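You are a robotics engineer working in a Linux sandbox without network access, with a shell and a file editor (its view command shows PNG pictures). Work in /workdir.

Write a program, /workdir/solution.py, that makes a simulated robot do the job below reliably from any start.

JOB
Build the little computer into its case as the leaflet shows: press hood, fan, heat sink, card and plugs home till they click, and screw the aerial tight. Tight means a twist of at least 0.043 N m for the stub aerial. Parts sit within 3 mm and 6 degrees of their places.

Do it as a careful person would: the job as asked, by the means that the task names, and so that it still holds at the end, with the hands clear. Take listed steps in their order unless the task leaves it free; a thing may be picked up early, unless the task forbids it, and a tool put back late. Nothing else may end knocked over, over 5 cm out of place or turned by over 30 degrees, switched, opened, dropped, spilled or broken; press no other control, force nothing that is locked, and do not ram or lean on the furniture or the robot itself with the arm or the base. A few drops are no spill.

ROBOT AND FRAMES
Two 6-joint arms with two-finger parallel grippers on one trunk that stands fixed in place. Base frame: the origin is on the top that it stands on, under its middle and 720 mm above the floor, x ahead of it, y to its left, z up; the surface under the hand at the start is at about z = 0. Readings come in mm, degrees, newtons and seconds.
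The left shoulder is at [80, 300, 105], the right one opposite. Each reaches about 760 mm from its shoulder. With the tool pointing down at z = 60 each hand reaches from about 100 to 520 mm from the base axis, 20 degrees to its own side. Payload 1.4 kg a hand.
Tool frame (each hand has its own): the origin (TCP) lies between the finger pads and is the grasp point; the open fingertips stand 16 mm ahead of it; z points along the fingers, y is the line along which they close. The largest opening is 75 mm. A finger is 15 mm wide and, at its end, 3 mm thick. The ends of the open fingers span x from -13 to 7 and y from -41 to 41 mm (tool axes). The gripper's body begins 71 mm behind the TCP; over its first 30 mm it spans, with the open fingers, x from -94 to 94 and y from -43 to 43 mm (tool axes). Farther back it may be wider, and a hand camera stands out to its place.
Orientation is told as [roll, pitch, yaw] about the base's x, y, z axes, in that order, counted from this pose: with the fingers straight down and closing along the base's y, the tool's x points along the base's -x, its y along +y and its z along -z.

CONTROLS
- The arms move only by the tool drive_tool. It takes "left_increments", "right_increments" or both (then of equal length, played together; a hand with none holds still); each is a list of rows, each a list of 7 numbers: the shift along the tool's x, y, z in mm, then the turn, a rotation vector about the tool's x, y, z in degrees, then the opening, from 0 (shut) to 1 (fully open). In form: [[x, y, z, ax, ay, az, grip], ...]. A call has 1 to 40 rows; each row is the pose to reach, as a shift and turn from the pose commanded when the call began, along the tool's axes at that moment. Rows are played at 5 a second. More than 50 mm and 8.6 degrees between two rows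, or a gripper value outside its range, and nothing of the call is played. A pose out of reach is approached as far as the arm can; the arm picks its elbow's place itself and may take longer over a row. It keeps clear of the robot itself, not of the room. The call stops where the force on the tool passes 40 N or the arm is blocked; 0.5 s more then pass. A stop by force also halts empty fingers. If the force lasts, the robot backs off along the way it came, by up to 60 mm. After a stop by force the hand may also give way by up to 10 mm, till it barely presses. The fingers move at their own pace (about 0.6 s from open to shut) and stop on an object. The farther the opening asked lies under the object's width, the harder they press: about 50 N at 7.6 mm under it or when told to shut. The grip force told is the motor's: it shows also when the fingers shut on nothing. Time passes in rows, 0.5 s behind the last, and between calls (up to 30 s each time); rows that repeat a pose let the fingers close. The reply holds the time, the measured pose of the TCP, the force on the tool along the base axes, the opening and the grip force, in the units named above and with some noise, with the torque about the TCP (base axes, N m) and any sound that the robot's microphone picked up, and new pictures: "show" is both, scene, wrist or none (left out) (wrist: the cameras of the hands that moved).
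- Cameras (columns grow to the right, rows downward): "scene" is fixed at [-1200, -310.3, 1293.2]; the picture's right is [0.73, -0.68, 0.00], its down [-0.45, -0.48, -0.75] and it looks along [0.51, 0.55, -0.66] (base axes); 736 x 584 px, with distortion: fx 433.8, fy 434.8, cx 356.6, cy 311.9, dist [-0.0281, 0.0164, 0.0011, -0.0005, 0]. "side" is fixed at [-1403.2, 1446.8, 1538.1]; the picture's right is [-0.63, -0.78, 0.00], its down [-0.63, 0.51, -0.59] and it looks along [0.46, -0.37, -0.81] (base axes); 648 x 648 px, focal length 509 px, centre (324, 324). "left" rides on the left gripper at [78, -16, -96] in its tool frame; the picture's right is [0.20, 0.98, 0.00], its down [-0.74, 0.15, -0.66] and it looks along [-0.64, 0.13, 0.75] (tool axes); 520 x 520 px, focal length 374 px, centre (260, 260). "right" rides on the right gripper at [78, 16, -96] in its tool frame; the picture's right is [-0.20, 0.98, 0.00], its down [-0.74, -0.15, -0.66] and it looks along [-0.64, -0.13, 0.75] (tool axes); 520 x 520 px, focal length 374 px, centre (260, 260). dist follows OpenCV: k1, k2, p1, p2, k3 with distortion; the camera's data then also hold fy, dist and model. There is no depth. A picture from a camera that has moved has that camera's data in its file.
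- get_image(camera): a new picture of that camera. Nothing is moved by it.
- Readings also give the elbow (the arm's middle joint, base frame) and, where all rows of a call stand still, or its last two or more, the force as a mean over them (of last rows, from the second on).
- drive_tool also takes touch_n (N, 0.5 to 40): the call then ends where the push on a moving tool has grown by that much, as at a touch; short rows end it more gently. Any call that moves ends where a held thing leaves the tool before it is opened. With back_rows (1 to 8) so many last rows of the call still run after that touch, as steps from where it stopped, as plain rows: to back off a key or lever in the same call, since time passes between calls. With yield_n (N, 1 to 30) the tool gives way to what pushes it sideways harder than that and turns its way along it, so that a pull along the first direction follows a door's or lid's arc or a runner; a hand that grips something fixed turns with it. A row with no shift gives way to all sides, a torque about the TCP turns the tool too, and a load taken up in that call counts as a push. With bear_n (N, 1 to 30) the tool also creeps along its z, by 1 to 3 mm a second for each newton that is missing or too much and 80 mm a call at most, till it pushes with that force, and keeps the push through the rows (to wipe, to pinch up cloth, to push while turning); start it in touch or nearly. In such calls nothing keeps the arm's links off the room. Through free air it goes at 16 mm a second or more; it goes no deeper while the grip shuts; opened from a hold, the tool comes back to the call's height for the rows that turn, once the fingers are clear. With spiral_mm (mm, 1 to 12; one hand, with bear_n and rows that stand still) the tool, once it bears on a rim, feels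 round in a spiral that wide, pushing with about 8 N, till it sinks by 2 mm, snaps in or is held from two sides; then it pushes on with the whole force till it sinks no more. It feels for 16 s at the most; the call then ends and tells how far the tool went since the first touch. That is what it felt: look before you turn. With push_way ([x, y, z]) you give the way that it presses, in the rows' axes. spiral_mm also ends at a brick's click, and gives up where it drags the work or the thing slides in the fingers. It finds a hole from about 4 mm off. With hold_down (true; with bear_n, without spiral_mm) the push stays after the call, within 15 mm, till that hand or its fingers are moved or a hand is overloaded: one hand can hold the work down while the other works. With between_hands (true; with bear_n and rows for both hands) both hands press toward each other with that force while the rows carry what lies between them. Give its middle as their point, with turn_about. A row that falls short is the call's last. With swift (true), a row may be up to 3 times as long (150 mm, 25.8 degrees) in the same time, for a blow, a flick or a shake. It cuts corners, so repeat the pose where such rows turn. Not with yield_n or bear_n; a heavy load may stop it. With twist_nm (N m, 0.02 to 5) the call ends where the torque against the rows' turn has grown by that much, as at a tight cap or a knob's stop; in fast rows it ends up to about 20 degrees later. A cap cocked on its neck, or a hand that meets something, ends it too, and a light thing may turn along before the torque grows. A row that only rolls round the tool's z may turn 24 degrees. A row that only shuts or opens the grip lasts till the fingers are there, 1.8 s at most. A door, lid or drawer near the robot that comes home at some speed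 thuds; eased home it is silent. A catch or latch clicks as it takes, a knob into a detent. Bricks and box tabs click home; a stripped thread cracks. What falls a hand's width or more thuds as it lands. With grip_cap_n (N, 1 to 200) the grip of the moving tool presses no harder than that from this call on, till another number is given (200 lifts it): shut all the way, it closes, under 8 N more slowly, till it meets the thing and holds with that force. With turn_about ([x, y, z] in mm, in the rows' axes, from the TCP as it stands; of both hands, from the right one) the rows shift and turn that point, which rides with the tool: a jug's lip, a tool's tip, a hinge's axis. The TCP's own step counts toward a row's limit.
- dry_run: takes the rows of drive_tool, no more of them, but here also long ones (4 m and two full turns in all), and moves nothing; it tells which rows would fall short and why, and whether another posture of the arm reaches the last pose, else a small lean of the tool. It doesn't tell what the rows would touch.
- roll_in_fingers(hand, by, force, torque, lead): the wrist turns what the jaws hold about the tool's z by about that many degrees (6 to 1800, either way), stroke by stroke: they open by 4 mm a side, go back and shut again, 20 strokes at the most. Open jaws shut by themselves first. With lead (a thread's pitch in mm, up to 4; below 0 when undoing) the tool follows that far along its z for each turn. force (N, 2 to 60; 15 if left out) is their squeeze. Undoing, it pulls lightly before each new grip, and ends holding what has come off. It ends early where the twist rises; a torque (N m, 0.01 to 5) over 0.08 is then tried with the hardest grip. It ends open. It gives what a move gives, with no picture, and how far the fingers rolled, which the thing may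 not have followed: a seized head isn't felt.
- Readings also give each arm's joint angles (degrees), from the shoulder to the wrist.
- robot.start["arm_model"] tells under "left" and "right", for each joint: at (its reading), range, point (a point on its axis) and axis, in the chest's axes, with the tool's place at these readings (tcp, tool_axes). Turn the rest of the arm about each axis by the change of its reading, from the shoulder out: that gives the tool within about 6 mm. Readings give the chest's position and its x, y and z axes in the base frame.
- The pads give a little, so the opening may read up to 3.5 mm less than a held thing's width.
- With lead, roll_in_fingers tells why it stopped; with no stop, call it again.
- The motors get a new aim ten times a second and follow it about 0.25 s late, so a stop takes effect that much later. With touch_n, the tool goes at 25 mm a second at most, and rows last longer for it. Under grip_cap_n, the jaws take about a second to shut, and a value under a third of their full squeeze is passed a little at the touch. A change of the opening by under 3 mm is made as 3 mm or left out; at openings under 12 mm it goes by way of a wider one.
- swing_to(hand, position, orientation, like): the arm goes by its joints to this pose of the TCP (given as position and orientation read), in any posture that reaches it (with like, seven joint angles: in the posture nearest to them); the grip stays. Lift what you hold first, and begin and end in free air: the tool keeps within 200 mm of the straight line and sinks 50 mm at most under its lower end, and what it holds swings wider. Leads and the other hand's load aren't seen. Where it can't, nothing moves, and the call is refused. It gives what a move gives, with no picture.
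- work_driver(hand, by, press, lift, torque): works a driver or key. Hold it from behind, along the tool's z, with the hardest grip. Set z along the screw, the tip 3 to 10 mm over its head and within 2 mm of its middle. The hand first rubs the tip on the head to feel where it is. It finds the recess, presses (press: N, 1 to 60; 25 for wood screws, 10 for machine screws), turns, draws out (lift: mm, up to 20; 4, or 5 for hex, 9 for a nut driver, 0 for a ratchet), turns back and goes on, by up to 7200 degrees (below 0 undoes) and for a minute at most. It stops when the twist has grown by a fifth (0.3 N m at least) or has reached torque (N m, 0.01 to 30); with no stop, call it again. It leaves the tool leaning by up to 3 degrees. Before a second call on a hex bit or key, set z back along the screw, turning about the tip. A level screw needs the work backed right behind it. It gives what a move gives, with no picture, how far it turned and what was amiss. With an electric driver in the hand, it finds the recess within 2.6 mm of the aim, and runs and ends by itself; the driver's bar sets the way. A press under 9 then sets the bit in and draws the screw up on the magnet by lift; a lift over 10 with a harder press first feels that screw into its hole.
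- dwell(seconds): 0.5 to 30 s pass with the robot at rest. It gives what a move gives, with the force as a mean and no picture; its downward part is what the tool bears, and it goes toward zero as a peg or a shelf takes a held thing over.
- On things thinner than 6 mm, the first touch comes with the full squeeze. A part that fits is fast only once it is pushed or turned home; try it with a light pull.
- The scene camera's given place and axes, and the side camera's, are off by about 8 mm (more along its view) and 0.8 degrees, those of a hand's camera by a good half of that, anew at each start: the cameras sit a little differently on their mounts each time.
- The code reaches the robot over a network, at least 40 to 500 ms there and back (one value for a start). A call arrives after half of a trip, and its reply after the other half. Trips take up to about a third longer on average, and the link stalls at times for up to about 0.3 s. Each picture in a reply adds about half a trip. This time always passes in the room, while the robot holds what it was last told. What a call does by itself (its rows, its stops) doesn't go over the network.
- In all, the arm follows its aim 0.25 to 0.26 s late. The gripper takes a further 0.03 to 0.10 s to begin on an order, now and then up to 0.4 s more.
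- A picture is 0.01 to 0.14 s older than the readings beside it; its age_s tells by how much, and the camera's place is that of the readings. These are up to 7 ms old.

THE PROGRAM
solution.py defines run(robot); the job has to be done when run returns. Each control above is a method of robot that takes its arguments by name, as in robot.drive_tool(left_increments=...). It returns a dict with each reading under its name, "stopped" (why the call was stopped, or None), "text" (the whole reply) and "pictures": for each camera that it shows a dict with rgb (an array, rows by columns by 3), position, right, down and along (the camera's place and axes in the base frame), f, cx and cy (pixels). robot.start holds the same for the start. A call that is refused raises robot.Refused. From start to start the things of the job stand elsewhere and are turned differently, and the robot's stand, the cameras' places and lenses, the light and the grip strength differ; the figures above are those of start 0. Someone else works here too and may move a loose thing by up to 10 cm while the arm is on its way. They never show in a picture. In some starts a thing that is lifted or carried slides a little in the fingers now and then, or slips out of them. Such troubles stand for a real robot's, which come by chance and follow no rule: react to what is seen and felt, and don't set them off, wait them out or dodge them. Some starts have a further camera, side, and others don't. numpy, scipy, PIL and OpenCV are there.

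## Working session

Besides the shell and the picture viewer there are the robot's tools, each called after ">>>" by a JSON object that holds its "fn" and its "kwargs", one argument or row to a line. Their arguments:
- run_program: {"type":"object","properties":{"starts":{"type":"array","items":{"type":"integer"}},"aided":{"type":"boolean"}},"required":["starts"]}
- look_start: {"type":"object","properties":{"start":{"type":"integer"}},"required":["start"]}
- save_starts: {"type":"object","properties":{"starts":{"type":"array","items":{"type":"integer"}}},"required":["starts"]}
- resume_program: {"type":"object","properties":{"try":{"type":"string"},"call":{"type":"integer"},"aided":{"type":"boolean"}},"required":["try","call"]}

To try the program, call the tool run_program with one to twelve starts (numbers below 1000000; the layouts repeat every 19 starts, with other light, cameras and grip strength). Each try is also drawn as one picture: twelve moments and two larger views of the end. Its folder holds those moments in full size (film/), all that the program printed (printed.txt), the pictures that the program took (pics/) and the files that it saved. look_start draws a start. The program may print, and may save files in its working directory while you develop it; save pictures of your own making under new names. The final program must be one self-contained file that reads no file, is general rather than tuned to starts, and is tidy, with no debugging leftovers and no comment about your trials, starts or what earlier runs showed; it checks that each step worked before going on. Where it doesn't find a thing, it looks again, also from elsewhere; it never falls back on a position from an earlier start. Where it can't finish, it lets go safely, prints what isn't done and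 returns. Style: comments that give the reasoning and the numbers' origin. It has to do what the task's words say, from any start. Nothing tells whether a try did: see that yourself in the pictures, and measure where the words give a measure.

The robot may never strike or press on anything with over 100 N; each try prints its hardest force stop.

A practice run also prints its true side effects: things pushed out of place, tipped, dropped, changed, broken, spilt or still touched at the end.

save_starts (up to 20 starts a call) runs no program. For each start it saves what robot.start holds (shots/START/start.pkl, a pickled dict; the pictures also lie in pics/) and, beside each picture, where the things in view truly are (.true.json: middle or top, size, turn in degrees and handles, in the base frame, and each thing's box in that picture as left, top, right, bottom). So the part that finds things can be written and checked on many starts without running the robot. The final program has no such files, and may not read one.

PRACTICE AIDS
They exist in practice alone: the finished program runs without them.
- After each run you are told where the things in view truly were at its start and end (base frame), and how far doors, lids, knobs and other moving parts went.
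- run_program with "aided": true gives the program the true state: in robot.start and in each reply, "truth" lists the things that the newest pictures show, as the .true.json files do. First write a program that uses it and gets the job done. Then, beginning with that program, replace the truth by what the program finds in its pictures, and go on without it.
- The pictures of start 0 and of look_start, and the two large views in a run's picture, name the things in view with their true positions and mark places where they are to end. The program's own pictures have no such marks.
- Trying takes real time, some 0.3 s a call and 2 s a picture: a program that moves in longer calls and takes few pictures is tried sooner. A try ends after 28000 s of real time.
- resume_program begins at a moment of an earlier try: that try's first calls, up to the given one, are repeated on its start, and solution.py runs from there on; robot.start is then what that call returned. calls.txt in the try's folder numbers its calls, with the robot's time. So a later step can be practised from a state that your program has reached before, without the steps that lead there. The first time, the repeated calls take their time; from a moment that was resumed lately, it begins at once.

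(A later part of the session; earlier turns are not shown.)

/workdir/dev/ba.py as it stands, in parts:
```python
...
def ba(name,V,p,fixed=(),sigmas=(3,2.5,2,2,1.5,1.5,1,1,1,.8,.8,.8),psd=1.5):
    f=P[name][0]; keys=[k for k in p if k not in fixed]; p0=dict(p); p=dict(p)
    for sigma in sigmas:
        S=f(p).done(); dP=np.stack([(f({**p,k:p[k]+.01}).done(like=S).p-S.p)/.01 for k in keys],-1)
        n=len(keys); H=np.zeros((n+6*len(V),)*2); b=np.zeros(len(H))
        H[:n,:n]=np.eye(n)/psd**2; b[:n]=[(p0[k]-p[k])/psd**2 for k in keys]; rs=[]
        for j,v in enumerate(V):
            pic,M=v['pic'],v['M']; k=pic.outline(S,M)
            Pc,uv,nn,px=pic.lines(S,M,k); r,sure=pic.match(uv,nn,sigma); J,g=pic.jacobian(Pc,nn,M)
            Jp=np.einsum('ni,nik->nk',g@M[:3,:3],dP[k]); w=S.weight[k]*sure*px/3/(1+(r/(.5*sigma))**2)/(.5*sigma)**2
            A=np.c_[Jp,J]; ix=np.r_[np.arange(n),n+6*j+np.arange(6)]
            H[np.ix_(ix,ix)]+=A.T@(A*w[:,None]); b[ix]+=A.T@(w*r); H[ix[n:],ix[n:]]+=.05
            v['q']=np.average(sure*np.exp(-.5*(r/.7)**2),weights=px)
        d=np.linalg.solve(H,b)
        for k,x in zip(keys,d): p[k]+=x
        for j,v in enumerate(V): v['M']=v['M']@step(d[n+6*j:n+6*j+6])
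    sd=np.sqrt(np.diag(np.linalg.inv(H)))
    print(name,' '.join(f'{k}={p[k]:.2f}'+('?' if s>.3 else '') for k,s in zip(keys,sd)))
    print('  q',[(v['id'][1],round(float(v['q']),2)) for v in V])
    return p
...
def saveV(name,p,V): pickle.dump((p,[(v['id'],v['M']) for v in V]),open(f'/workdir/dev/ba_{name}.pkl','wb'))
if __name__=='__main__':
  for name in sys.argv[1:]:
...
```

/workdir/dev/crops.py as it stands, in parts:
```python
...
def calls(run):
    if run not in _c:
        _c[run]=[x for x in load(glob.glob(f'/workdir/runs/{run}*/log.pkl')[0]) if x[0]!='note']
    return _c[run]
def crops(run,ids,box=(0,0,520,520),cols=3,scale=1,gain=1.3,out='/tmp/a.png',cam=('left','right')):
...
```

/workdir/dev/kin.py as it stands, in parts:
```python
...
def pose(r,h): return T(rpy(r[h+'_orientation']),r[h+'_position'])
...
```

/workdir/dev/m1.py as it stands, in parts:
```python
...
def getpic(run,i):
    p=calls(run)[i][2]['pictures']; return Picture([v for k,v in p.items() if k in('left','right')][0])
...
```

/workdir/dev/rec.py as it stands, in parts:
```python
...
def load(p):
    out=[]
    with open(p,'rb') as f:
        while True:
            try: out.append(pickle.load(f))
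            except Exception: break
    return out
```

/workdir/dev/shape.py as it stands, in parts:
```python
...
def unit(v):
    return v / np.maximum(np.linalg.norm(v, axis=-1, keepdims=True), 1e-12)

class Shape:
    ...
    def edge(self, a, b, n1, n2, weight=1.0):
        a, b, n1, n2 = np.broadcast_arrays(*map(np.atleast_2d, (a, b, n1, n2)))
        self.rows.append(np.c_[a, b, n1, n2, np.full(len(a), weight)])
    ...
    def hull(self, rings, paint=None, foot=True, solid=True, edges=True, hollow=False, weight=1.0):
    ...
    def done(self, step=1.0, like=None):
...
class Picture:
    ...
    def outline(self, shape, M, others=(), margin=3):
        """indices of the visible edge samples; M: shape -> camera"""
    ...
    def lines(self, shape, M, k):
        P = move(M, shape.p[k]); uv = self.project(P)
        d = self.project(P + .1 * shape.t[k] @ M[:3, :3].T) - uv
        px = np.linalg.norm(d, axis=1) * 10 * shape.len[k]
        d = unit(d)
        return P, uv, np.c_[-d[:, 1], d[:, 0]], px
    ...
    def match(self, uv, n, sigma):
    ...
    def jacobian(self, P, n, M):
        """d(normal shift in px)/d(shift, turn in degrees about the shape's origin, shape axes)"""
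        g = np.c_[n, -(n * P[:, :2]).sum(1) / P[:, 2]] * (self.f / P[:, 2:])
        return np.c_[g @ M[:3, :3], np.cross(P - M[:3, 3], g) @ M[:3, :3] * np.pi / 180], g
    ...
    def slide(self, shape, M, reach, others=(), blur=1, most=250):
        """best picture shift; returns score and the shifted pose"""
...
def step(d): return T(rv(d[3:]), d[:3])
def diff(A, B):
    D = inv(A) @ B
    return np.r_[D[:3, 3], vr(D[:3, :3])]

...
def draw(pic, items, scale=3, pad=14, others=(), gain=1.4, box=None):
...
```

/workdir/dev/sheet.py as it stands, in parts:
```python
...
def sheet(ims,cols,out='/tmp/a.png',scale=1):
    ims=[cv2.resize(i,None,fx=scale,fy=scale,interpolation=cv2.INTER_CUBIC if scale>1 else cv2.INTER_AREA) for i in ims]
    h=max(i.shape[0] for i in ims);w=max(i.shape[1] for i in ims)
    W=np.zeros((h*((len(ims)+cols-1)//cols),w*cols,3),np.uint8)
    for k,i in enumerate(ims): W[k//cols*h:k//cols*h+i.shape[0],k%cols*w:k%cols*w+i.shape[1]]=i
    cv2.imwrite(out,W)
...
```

View /tmp/a.png

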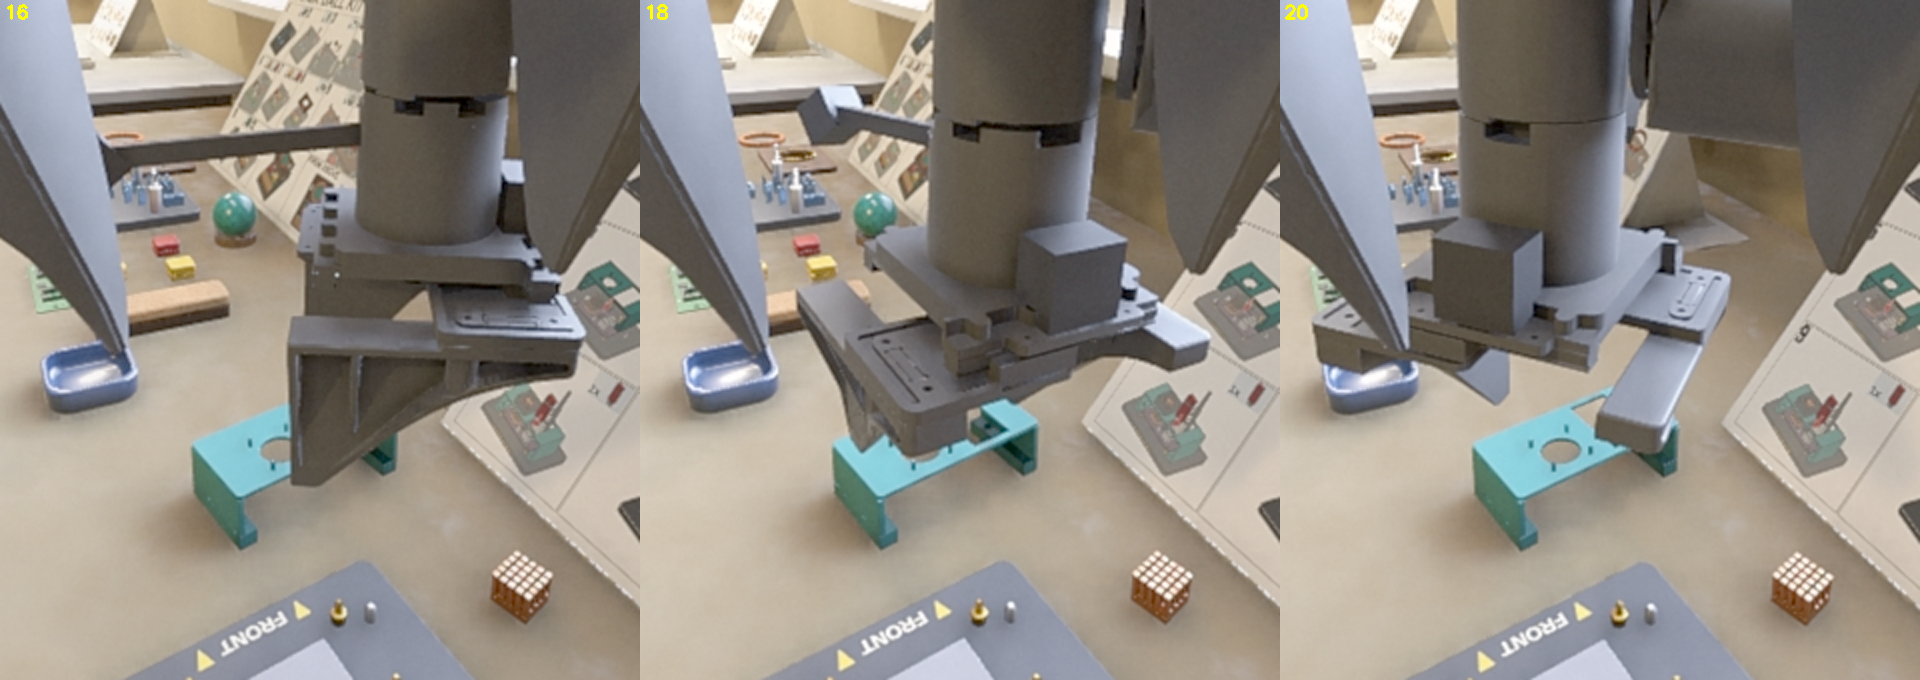

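View /tmp/b.png

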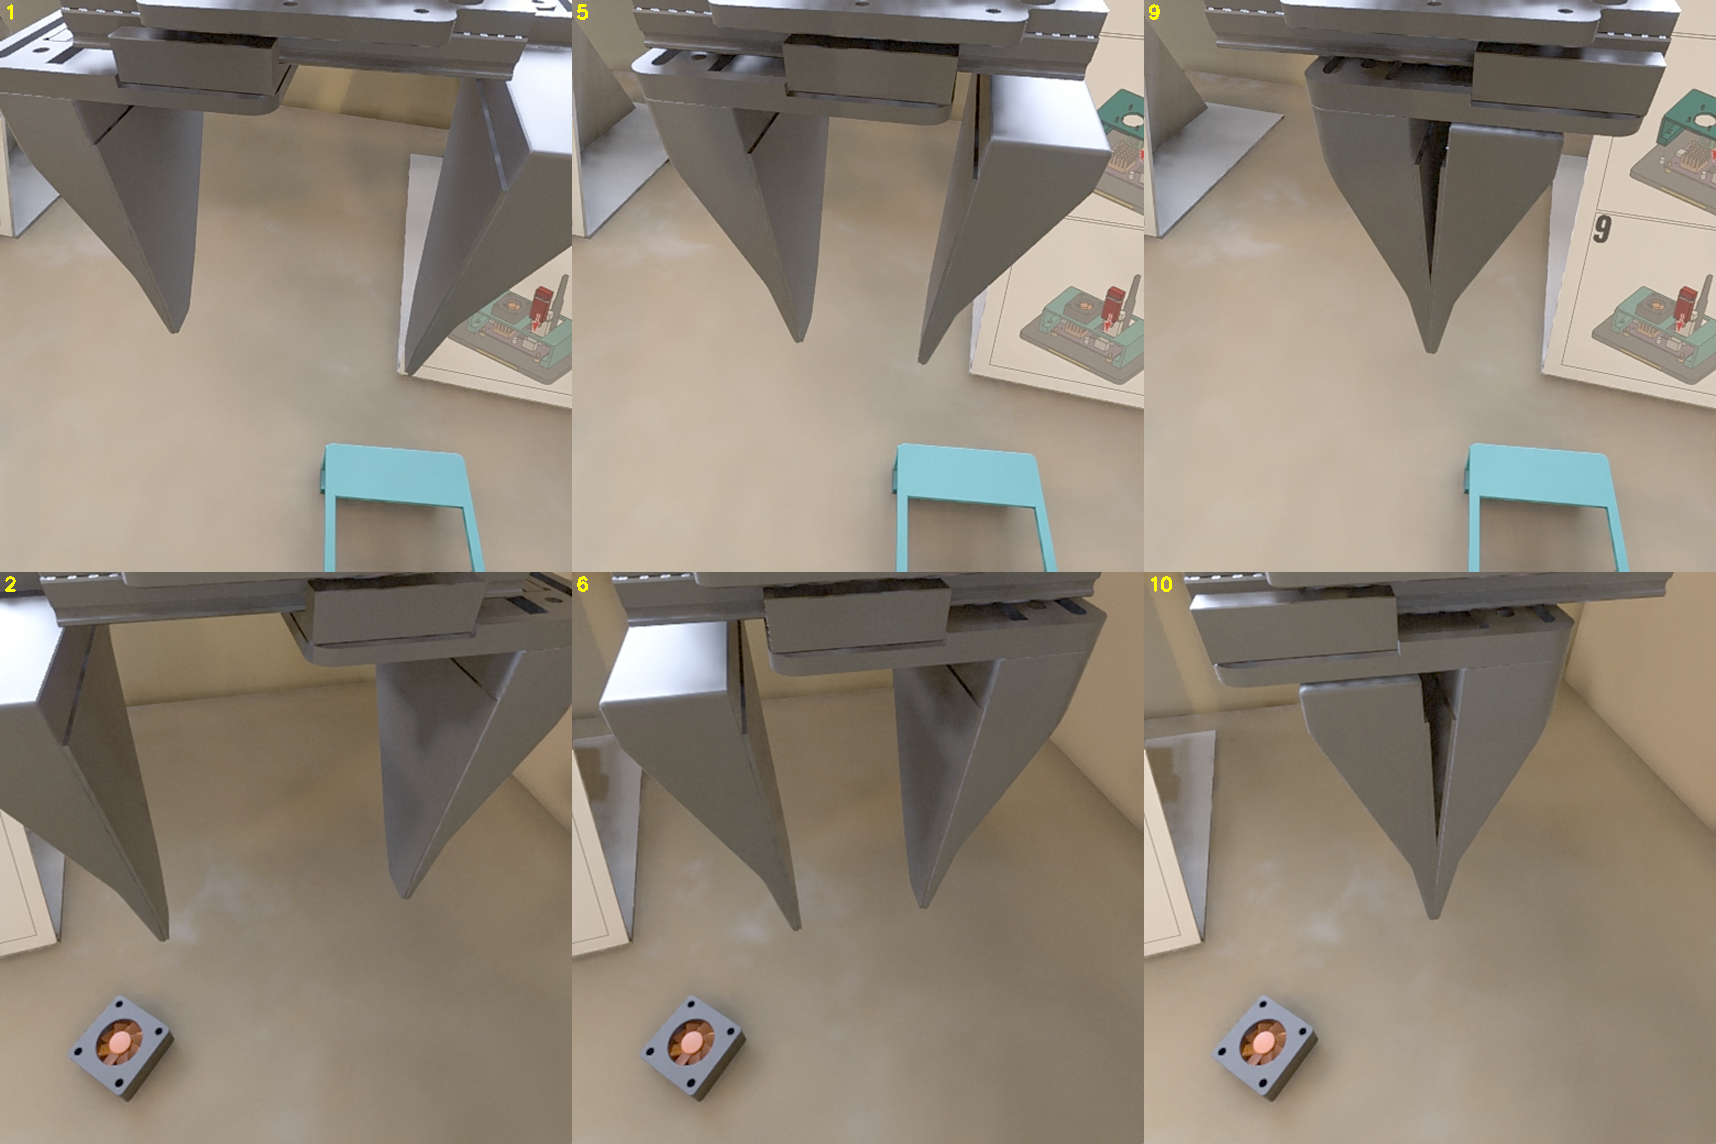

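```bash
cd /workdir/dev
python3 - <<'EOF'
from ba import *
run='006'
def cam(i,h):
    r=calls(run)[i][2]; return inv(pose(r,h))@Picture(r['pictures'][h]).cam
def tri(obs,sgn,h='left'):
    A=[];b=[]
    for i,X,Y in obs:
        C=cam(i,h); w=calls(run)[i][2][h+'_opening']
        d=C[:3,:3]@unit(np.array([(519-X/1.1-259.5)/373.7,(519-Y/1.1-259.5)/373.7,1])); o=C[:3,3]-[0,sgn*w/2,0]
        Q=np.eye(3)-np.outer(d,d); A.append(Q); b.append(Q@o)
    return np.linalg.lstsq(np.concatenate(A),np.concatenate(b),rcond=None)[0]
print('tip',tri([(1,174,333),(5,226,343),(9,284,353)],1))
print('tipback',tri([(1,190,308),(5,238,315)],1))
print('padtop',tri([(1,94,143),(5,176,153),(9,271,165)],1))
print('kink',tri([(1,130,258),(5,193,277),(9,264,298)],1))
print('top',tri([(5,88,140),(9,181,155)],1))
print('back',tri([(1,203,115),(5,256,118)],1))
print('other tip',tri([(1,408,375),(5,348,364),(9,288,353)],-1))
print('other padtop',tri([(1,502,190),(5,404,178),(9,303,165)],-1))
print('other top in',tri([(1,530,152),(5,420,140),(9,308,128)],-1))
print('other top out',tri([(5,538,152),(9,418,138)],-1))
for i in range(1,13): h='left' if i%2 else 'right'; print(h,cam(i,h)[:3].ravel().round(3))
crops('006',[1,5],(100,160,440,420),2,2.8,1.9)
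EOF
```

```text
tip [ 8.87 -1.85 17.53]
tipback [-8.23  0.07 25.52]
padtop [  9.8    0.36 -51.83]
kink [ 13.4    1.49 -18.62]
top [ 14.34  16.2  -55.02]
back [-49.17   0.6  -29.55]
other tip [ 9.73 -3.52 15.84]
other padtop [  7.65  -5.94 -50.89]
other top in [  9.17  -6.83 -59.61]
other top out [ 11.33 -25.45 -60.93]
left [  0.2   -0.74  -0.64  77.76   0.98   0.15   0.13 -16.61   0.    -0.66   0.75 -96.5 ]
right [ -0.2   -0.74  -0.64  78.67   0.98  -0.15  -0.14  17.14   0.    -0.66   0.76 -97.11]
left [  0.2   -0.74  -0.64  77.76   0.98   0.15   0.13 -16.68   0.    -0.66   0.75 -96.47]
right [ -0.2   -0.74  -0.64  78.67   0.98  -0.15  -0.13  17.04   0.    -0.66   0.76 -97.11]
left [  0.2   -0.74  -0.64  77.76   0.98   0.15   0.13 -16.68   0.    -0.66   0.75 -96.47]
right [ -0.2   -0.74  -0.64  78.67   0.98  -0.15  -0.13  17.04   0.    -0.66   0.76 -97.11]
left [  0.2   -0.74  -0.64  77.76   0.98   0.15   0.13 -16.68   0.    -0.66   0.75 -96.47]
right [ -0.2   -0.74  -0.64  78.67   0.98  -0.15  -0.13  17.04   0.    -0.66   0.76 -97.11]
left [  0.2   -0.74  -0.64  77.76   0.98   0.15   0.13 -16.68   0.    -0.66   0.75 -96.47]
right [ -0.2   -0.74  -0.64  78.67   0.98  -0.15  -0.13  17.04   0.    -0.66   0.76 -97.11]
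left [  0.2   -0.74  -0.64  77.76   0.98   0.15   0.13 -16.68   0.    -0.66   0.75 -96.47]
right [ -0.2   -0.74  -0.64  78.67   0.98  -0.15  -0.13  17.04   0.    -0.66   0.76 -97.11]
```

View /tmp/a.png

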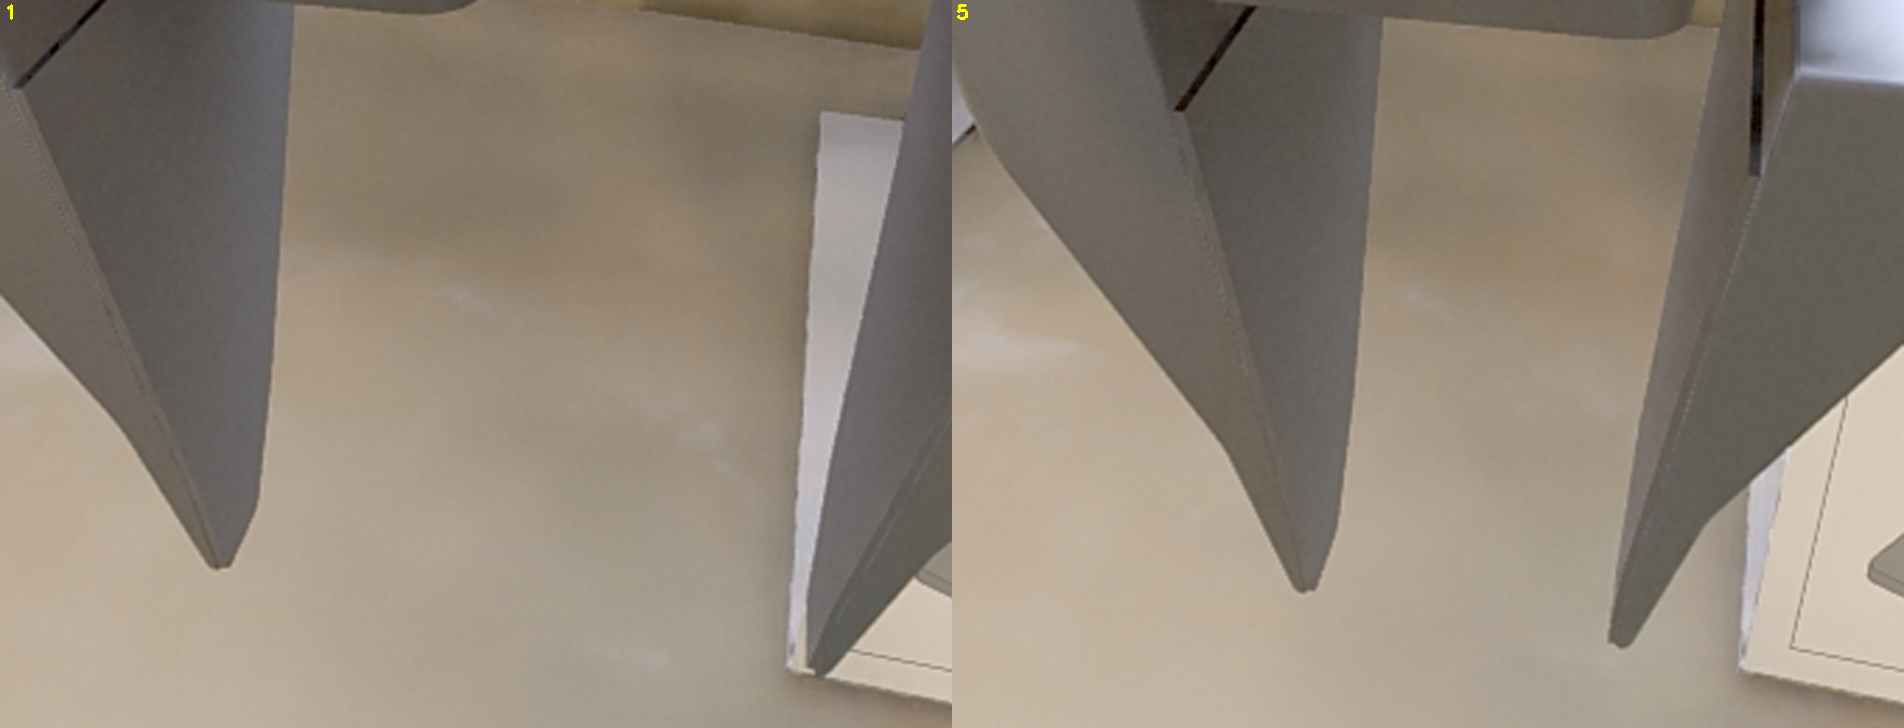

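```bash
cd /workdir/dev; cat > fing.py <<'EOF'
from ba import *
def fingers(p,w):
    s=Shape()
    def ring(z,sg):
        f=(p['z0']-z)/(p['z0']+56)
        xf=p['xf0']+(p['xf1']-p['xf0'])*f; xb=p['xb0']+(p['xb1']-p['xb0'])*f
        yi=p['yi0']+(p['yi1']-p['yi0'])*f; yb=p['yi0']+(p['yb1']-p['yi0'])*f
        yo=np.interp(-z,[-p['z0'],-p['zk'],56],[p['t0'],p['tk'],p['t1']])
        r=np.array([[xf,yi,z],[xf,yo,z],[xb,yb+2,z],[xb,yb,z]])+[0,w/2,0]
        return r if sg>0 else (r*[1,-1,1])[::-1]
    for sg in(1,-1):
        s.hull([ring(p['zk'],sg),ring(p['z0'],sg)],foot=False)
        s.hull([ring(-56,sg),ring(p['zk'],sg)],edges=False)
        a,b=ring(-50,sg),ring(p['zk'],sg); n=unit(np.cross(np.roll(b,-1,0)-a,b-np.roll(a,-1,0)))
        s.edge(a,b,n,np.roll(n,1,0))
        for z in (p['zp'],):
            r=ring(z,1); s.edge(r[0]*[1,sg,1],(r[0]+.3*(r[3]-r[0])+[0,0,p['dzp']])*[1,sg,1],[0,-sg,0],[0,0,0],.3)
    return s
if __name__=='__main__':
    p=dict(z0=16,xf0=7,xf1=7,xb0=-7,xb1=-72,yi0=0,yi1=3,yb1=3,zk=-9,t0=2,tk=5.5,t1=22,zp=-51,dzp=0)
    G=[]
    for h,ids in(('left',(1,3,5,7,9)),('right',(2,4,6,8,10))):
        r=calls('006')[ids[0]][2]; C=inv(pose(r,h))@Picture(r['pictures'][h]).cam
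        G.append(dict(M0=inv(C),pics=[(getpic('006',i),calls('006')[i][2][h+'_opening']) for i in ids],h=h))
    for s in range(20):
        d=pickle.load(open(f'../shots/{s}/start.pkl','rb'))
        for h in('left','right'):
            pic=Picture(d['pictures'][h]); G.append(dict(M0=inv(inv(pose(d,h))@pic.cam),pics=[(pic,d[h+'_opening'])],h=h))
    for g in G:
        pic,w=g['pics'][0]; S=fingers(p,w).done(); best=(-1,)
        for dz in(-7,0,7):
            sc,M=pic.slide(S,T(p=[0,0,dz])@g['M0'],40,blur=3)
            M,q,_=fit(pic,S,M,g['M0'],(5,5,5,.6,.6,.6),sigmas=(8,8,6,6,4,4,3,2,2,1.5))
            if q>best[0]: best=(q,M)
        g['M']=best[1]; pic._maps={}
    keys=[k for k in p if k!='z0']; p0=dict(p); n=len(keys)
    for sigma in (5,5,4,4,3,3,2,2,1.5,1.5,1,1,1,1):
        H=np.zeros((n+6*len(G),)*2); b=np.zeros(len(H)); H[:n,:n]=np.eye(n)/25; b[:n]=[(p0[k]-p[k])/25 for k in keys]
        cache={}
        for j,g in enumerate(G):
            ix=np.r_[np.arange(n),n+6*j+np.arange(6)]; M=g['M']
            # prior in the camera's own frame
            e=diff(inv(M),inv(g['M0'])); Jc=np.stack([(diff(inv(M@step(np.eye(6)[k]*.01)),inv(g['M0']))-e)/.01 for k in range(6)],1)
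            W=np.diag(1/np.array([3,3,4,.4,.4,.4])**2); H[np.ix_(ix[n:],ix[n:])]+=Jc.T@W@Jc; b[ix[n:]]-=Jc.T@W@e; g['e']=e
            for pic,w in g['pics']:
                S=fingers(p,w).done(); dP=np.stack([(fingers({**p,k:p[k]+.01},w).done(like=S).p-S.p)/.01 for k in keys],-1)
                k=pic.outline(S,M); Pc,uv,nn,px=pic.lines(S,M,k); r,sure=pic.match(uv,nn,sigma); J,gg=pic.jacobian(Pc,nn,M)
                A=np.c_[np.einsum('ni,nik->nk',gg@M[:3,:3],dP[k]),J]; wt=S.weight[k]*sure*px/10/(1+(r/(.5*sigma))**2)/(.5*sigma)**2
                H[np.ix_(ix,ix)]+=A.T@(A*wt[:,None]); b[ix]+=A.T@(wt*r); g['q']=np.average(sure*np.exp(-.5*(r/.7)**2),weights=px)
        d=np.linalg.solve(H,b)
        for k,x in zip(keys,d): p[k]+=x
        for j,g in enumerate(G): g['M']=g['M']@step(d[n+6*j:n+6*j+6])
    sd=np.sqrt(np.diag(np.linalg.inv(H)))
    print(' '.join(f'{k}={p[k]:.2f}({s:.2f})' for k,s in zip(keys,sd)))
    E=np.array([g['e'] for g in G]); print(E[:2],E[16:18]); print('mean L',E[2::2].mean(0),'R',E[3::2].mean(0),'sd',E.std(0)); print(np.round([g['q'] for g in G],2))
    print('given',np.mean([inv(g['M0']) for g in G[2::2]],0).round(4),np.mean([inv(g['M0']) for g in G[3::2]],0).round(4))
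    np.set_printoptions(precision=4); print(np.mean([inv(g['M0']) for g in G[2::2]],0))
    sheet([draw(g['pics'][k][0],[(fingers(p,g['pics'][k][1]).done(),g['M'])],1.7,box=(0,170,520,460),gain=1.9) for g,k in((G[0],0),(G[0],2),(G[1],1),(G[2],0))],2)
    pickle.dump(p,open('fing.pkl','wb'))
EOF
python3 fing.py
```

```text
xf0=4.80(0.52) xf1=6.04(0.51) xb0=-7.82(0.53) xb1=-70.45(0.55) yi0=-0.35(0.03) yi1=3.25(0.04) yb1=3.08(0.04) zk=-10.99(0.12) t0=2.84(0.04) tk=7.30(0.04) t1=25.28(0.10) zp=-53.01(0.12) dzp=-0.01(0.07)
[[-1.79 -3.32 -0.76  0.32 -0.02 -0.16]
 [-1.07 -2.47 -5.81 -0.17  0.46  0.07]] [[-2.91 -3.26 -0.84  0.28  0.39 -0.32]
 [-1.64 -2.67 -5.91 -0.23  0.64 -0.05]]
mean L [-1.93  1.13 -0.26 -0.07  0.2   0.08] R [-0.93  0.4  -2.4  -0.11  0.07 -0.23] sd [2.09 2.41 5.42 0.27 0.34 0.33]
[0.09 0.19 0.69 0.62 0.64 0.66 0.63 0.65 0.62 0.65 0.59 0.58 0.63 0.63 0.65 0.68 0.64 0.66 0.69 0.65 0.69 0.64 0.63 0.6  0.65 0.61 0.69 0.59 0.61 0.57 0.61 0.63 0.65
 0.67 0.65 0.54 0.67 0.65 0.64 0.58 0.63 0.55]
given [[  0.2   -0.74  -0.64  78.23]
 [  0.98   0.15   0.13 -16.29]
 [  0.    -0.66   0.75 -96.37]
 [  0.     0.     0.     1.  ]] [[ -0.2   -0.74  -0.64  78.34]
 [  0.98  -0.15  -0.13  16.34]
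 [  0.    -0.66   0.75 -96.9 ]
 [  0.     0.     0.     1.  ]]
[[  0.2028  -0.7383  -0.6433  78.2344]
 [  0.9792   0.1531   0.1331 -16.2887]
 [  0.0002  -0.6569   0.754  -96.3714]
 [  0.       0.       0.       1.    ]]
```

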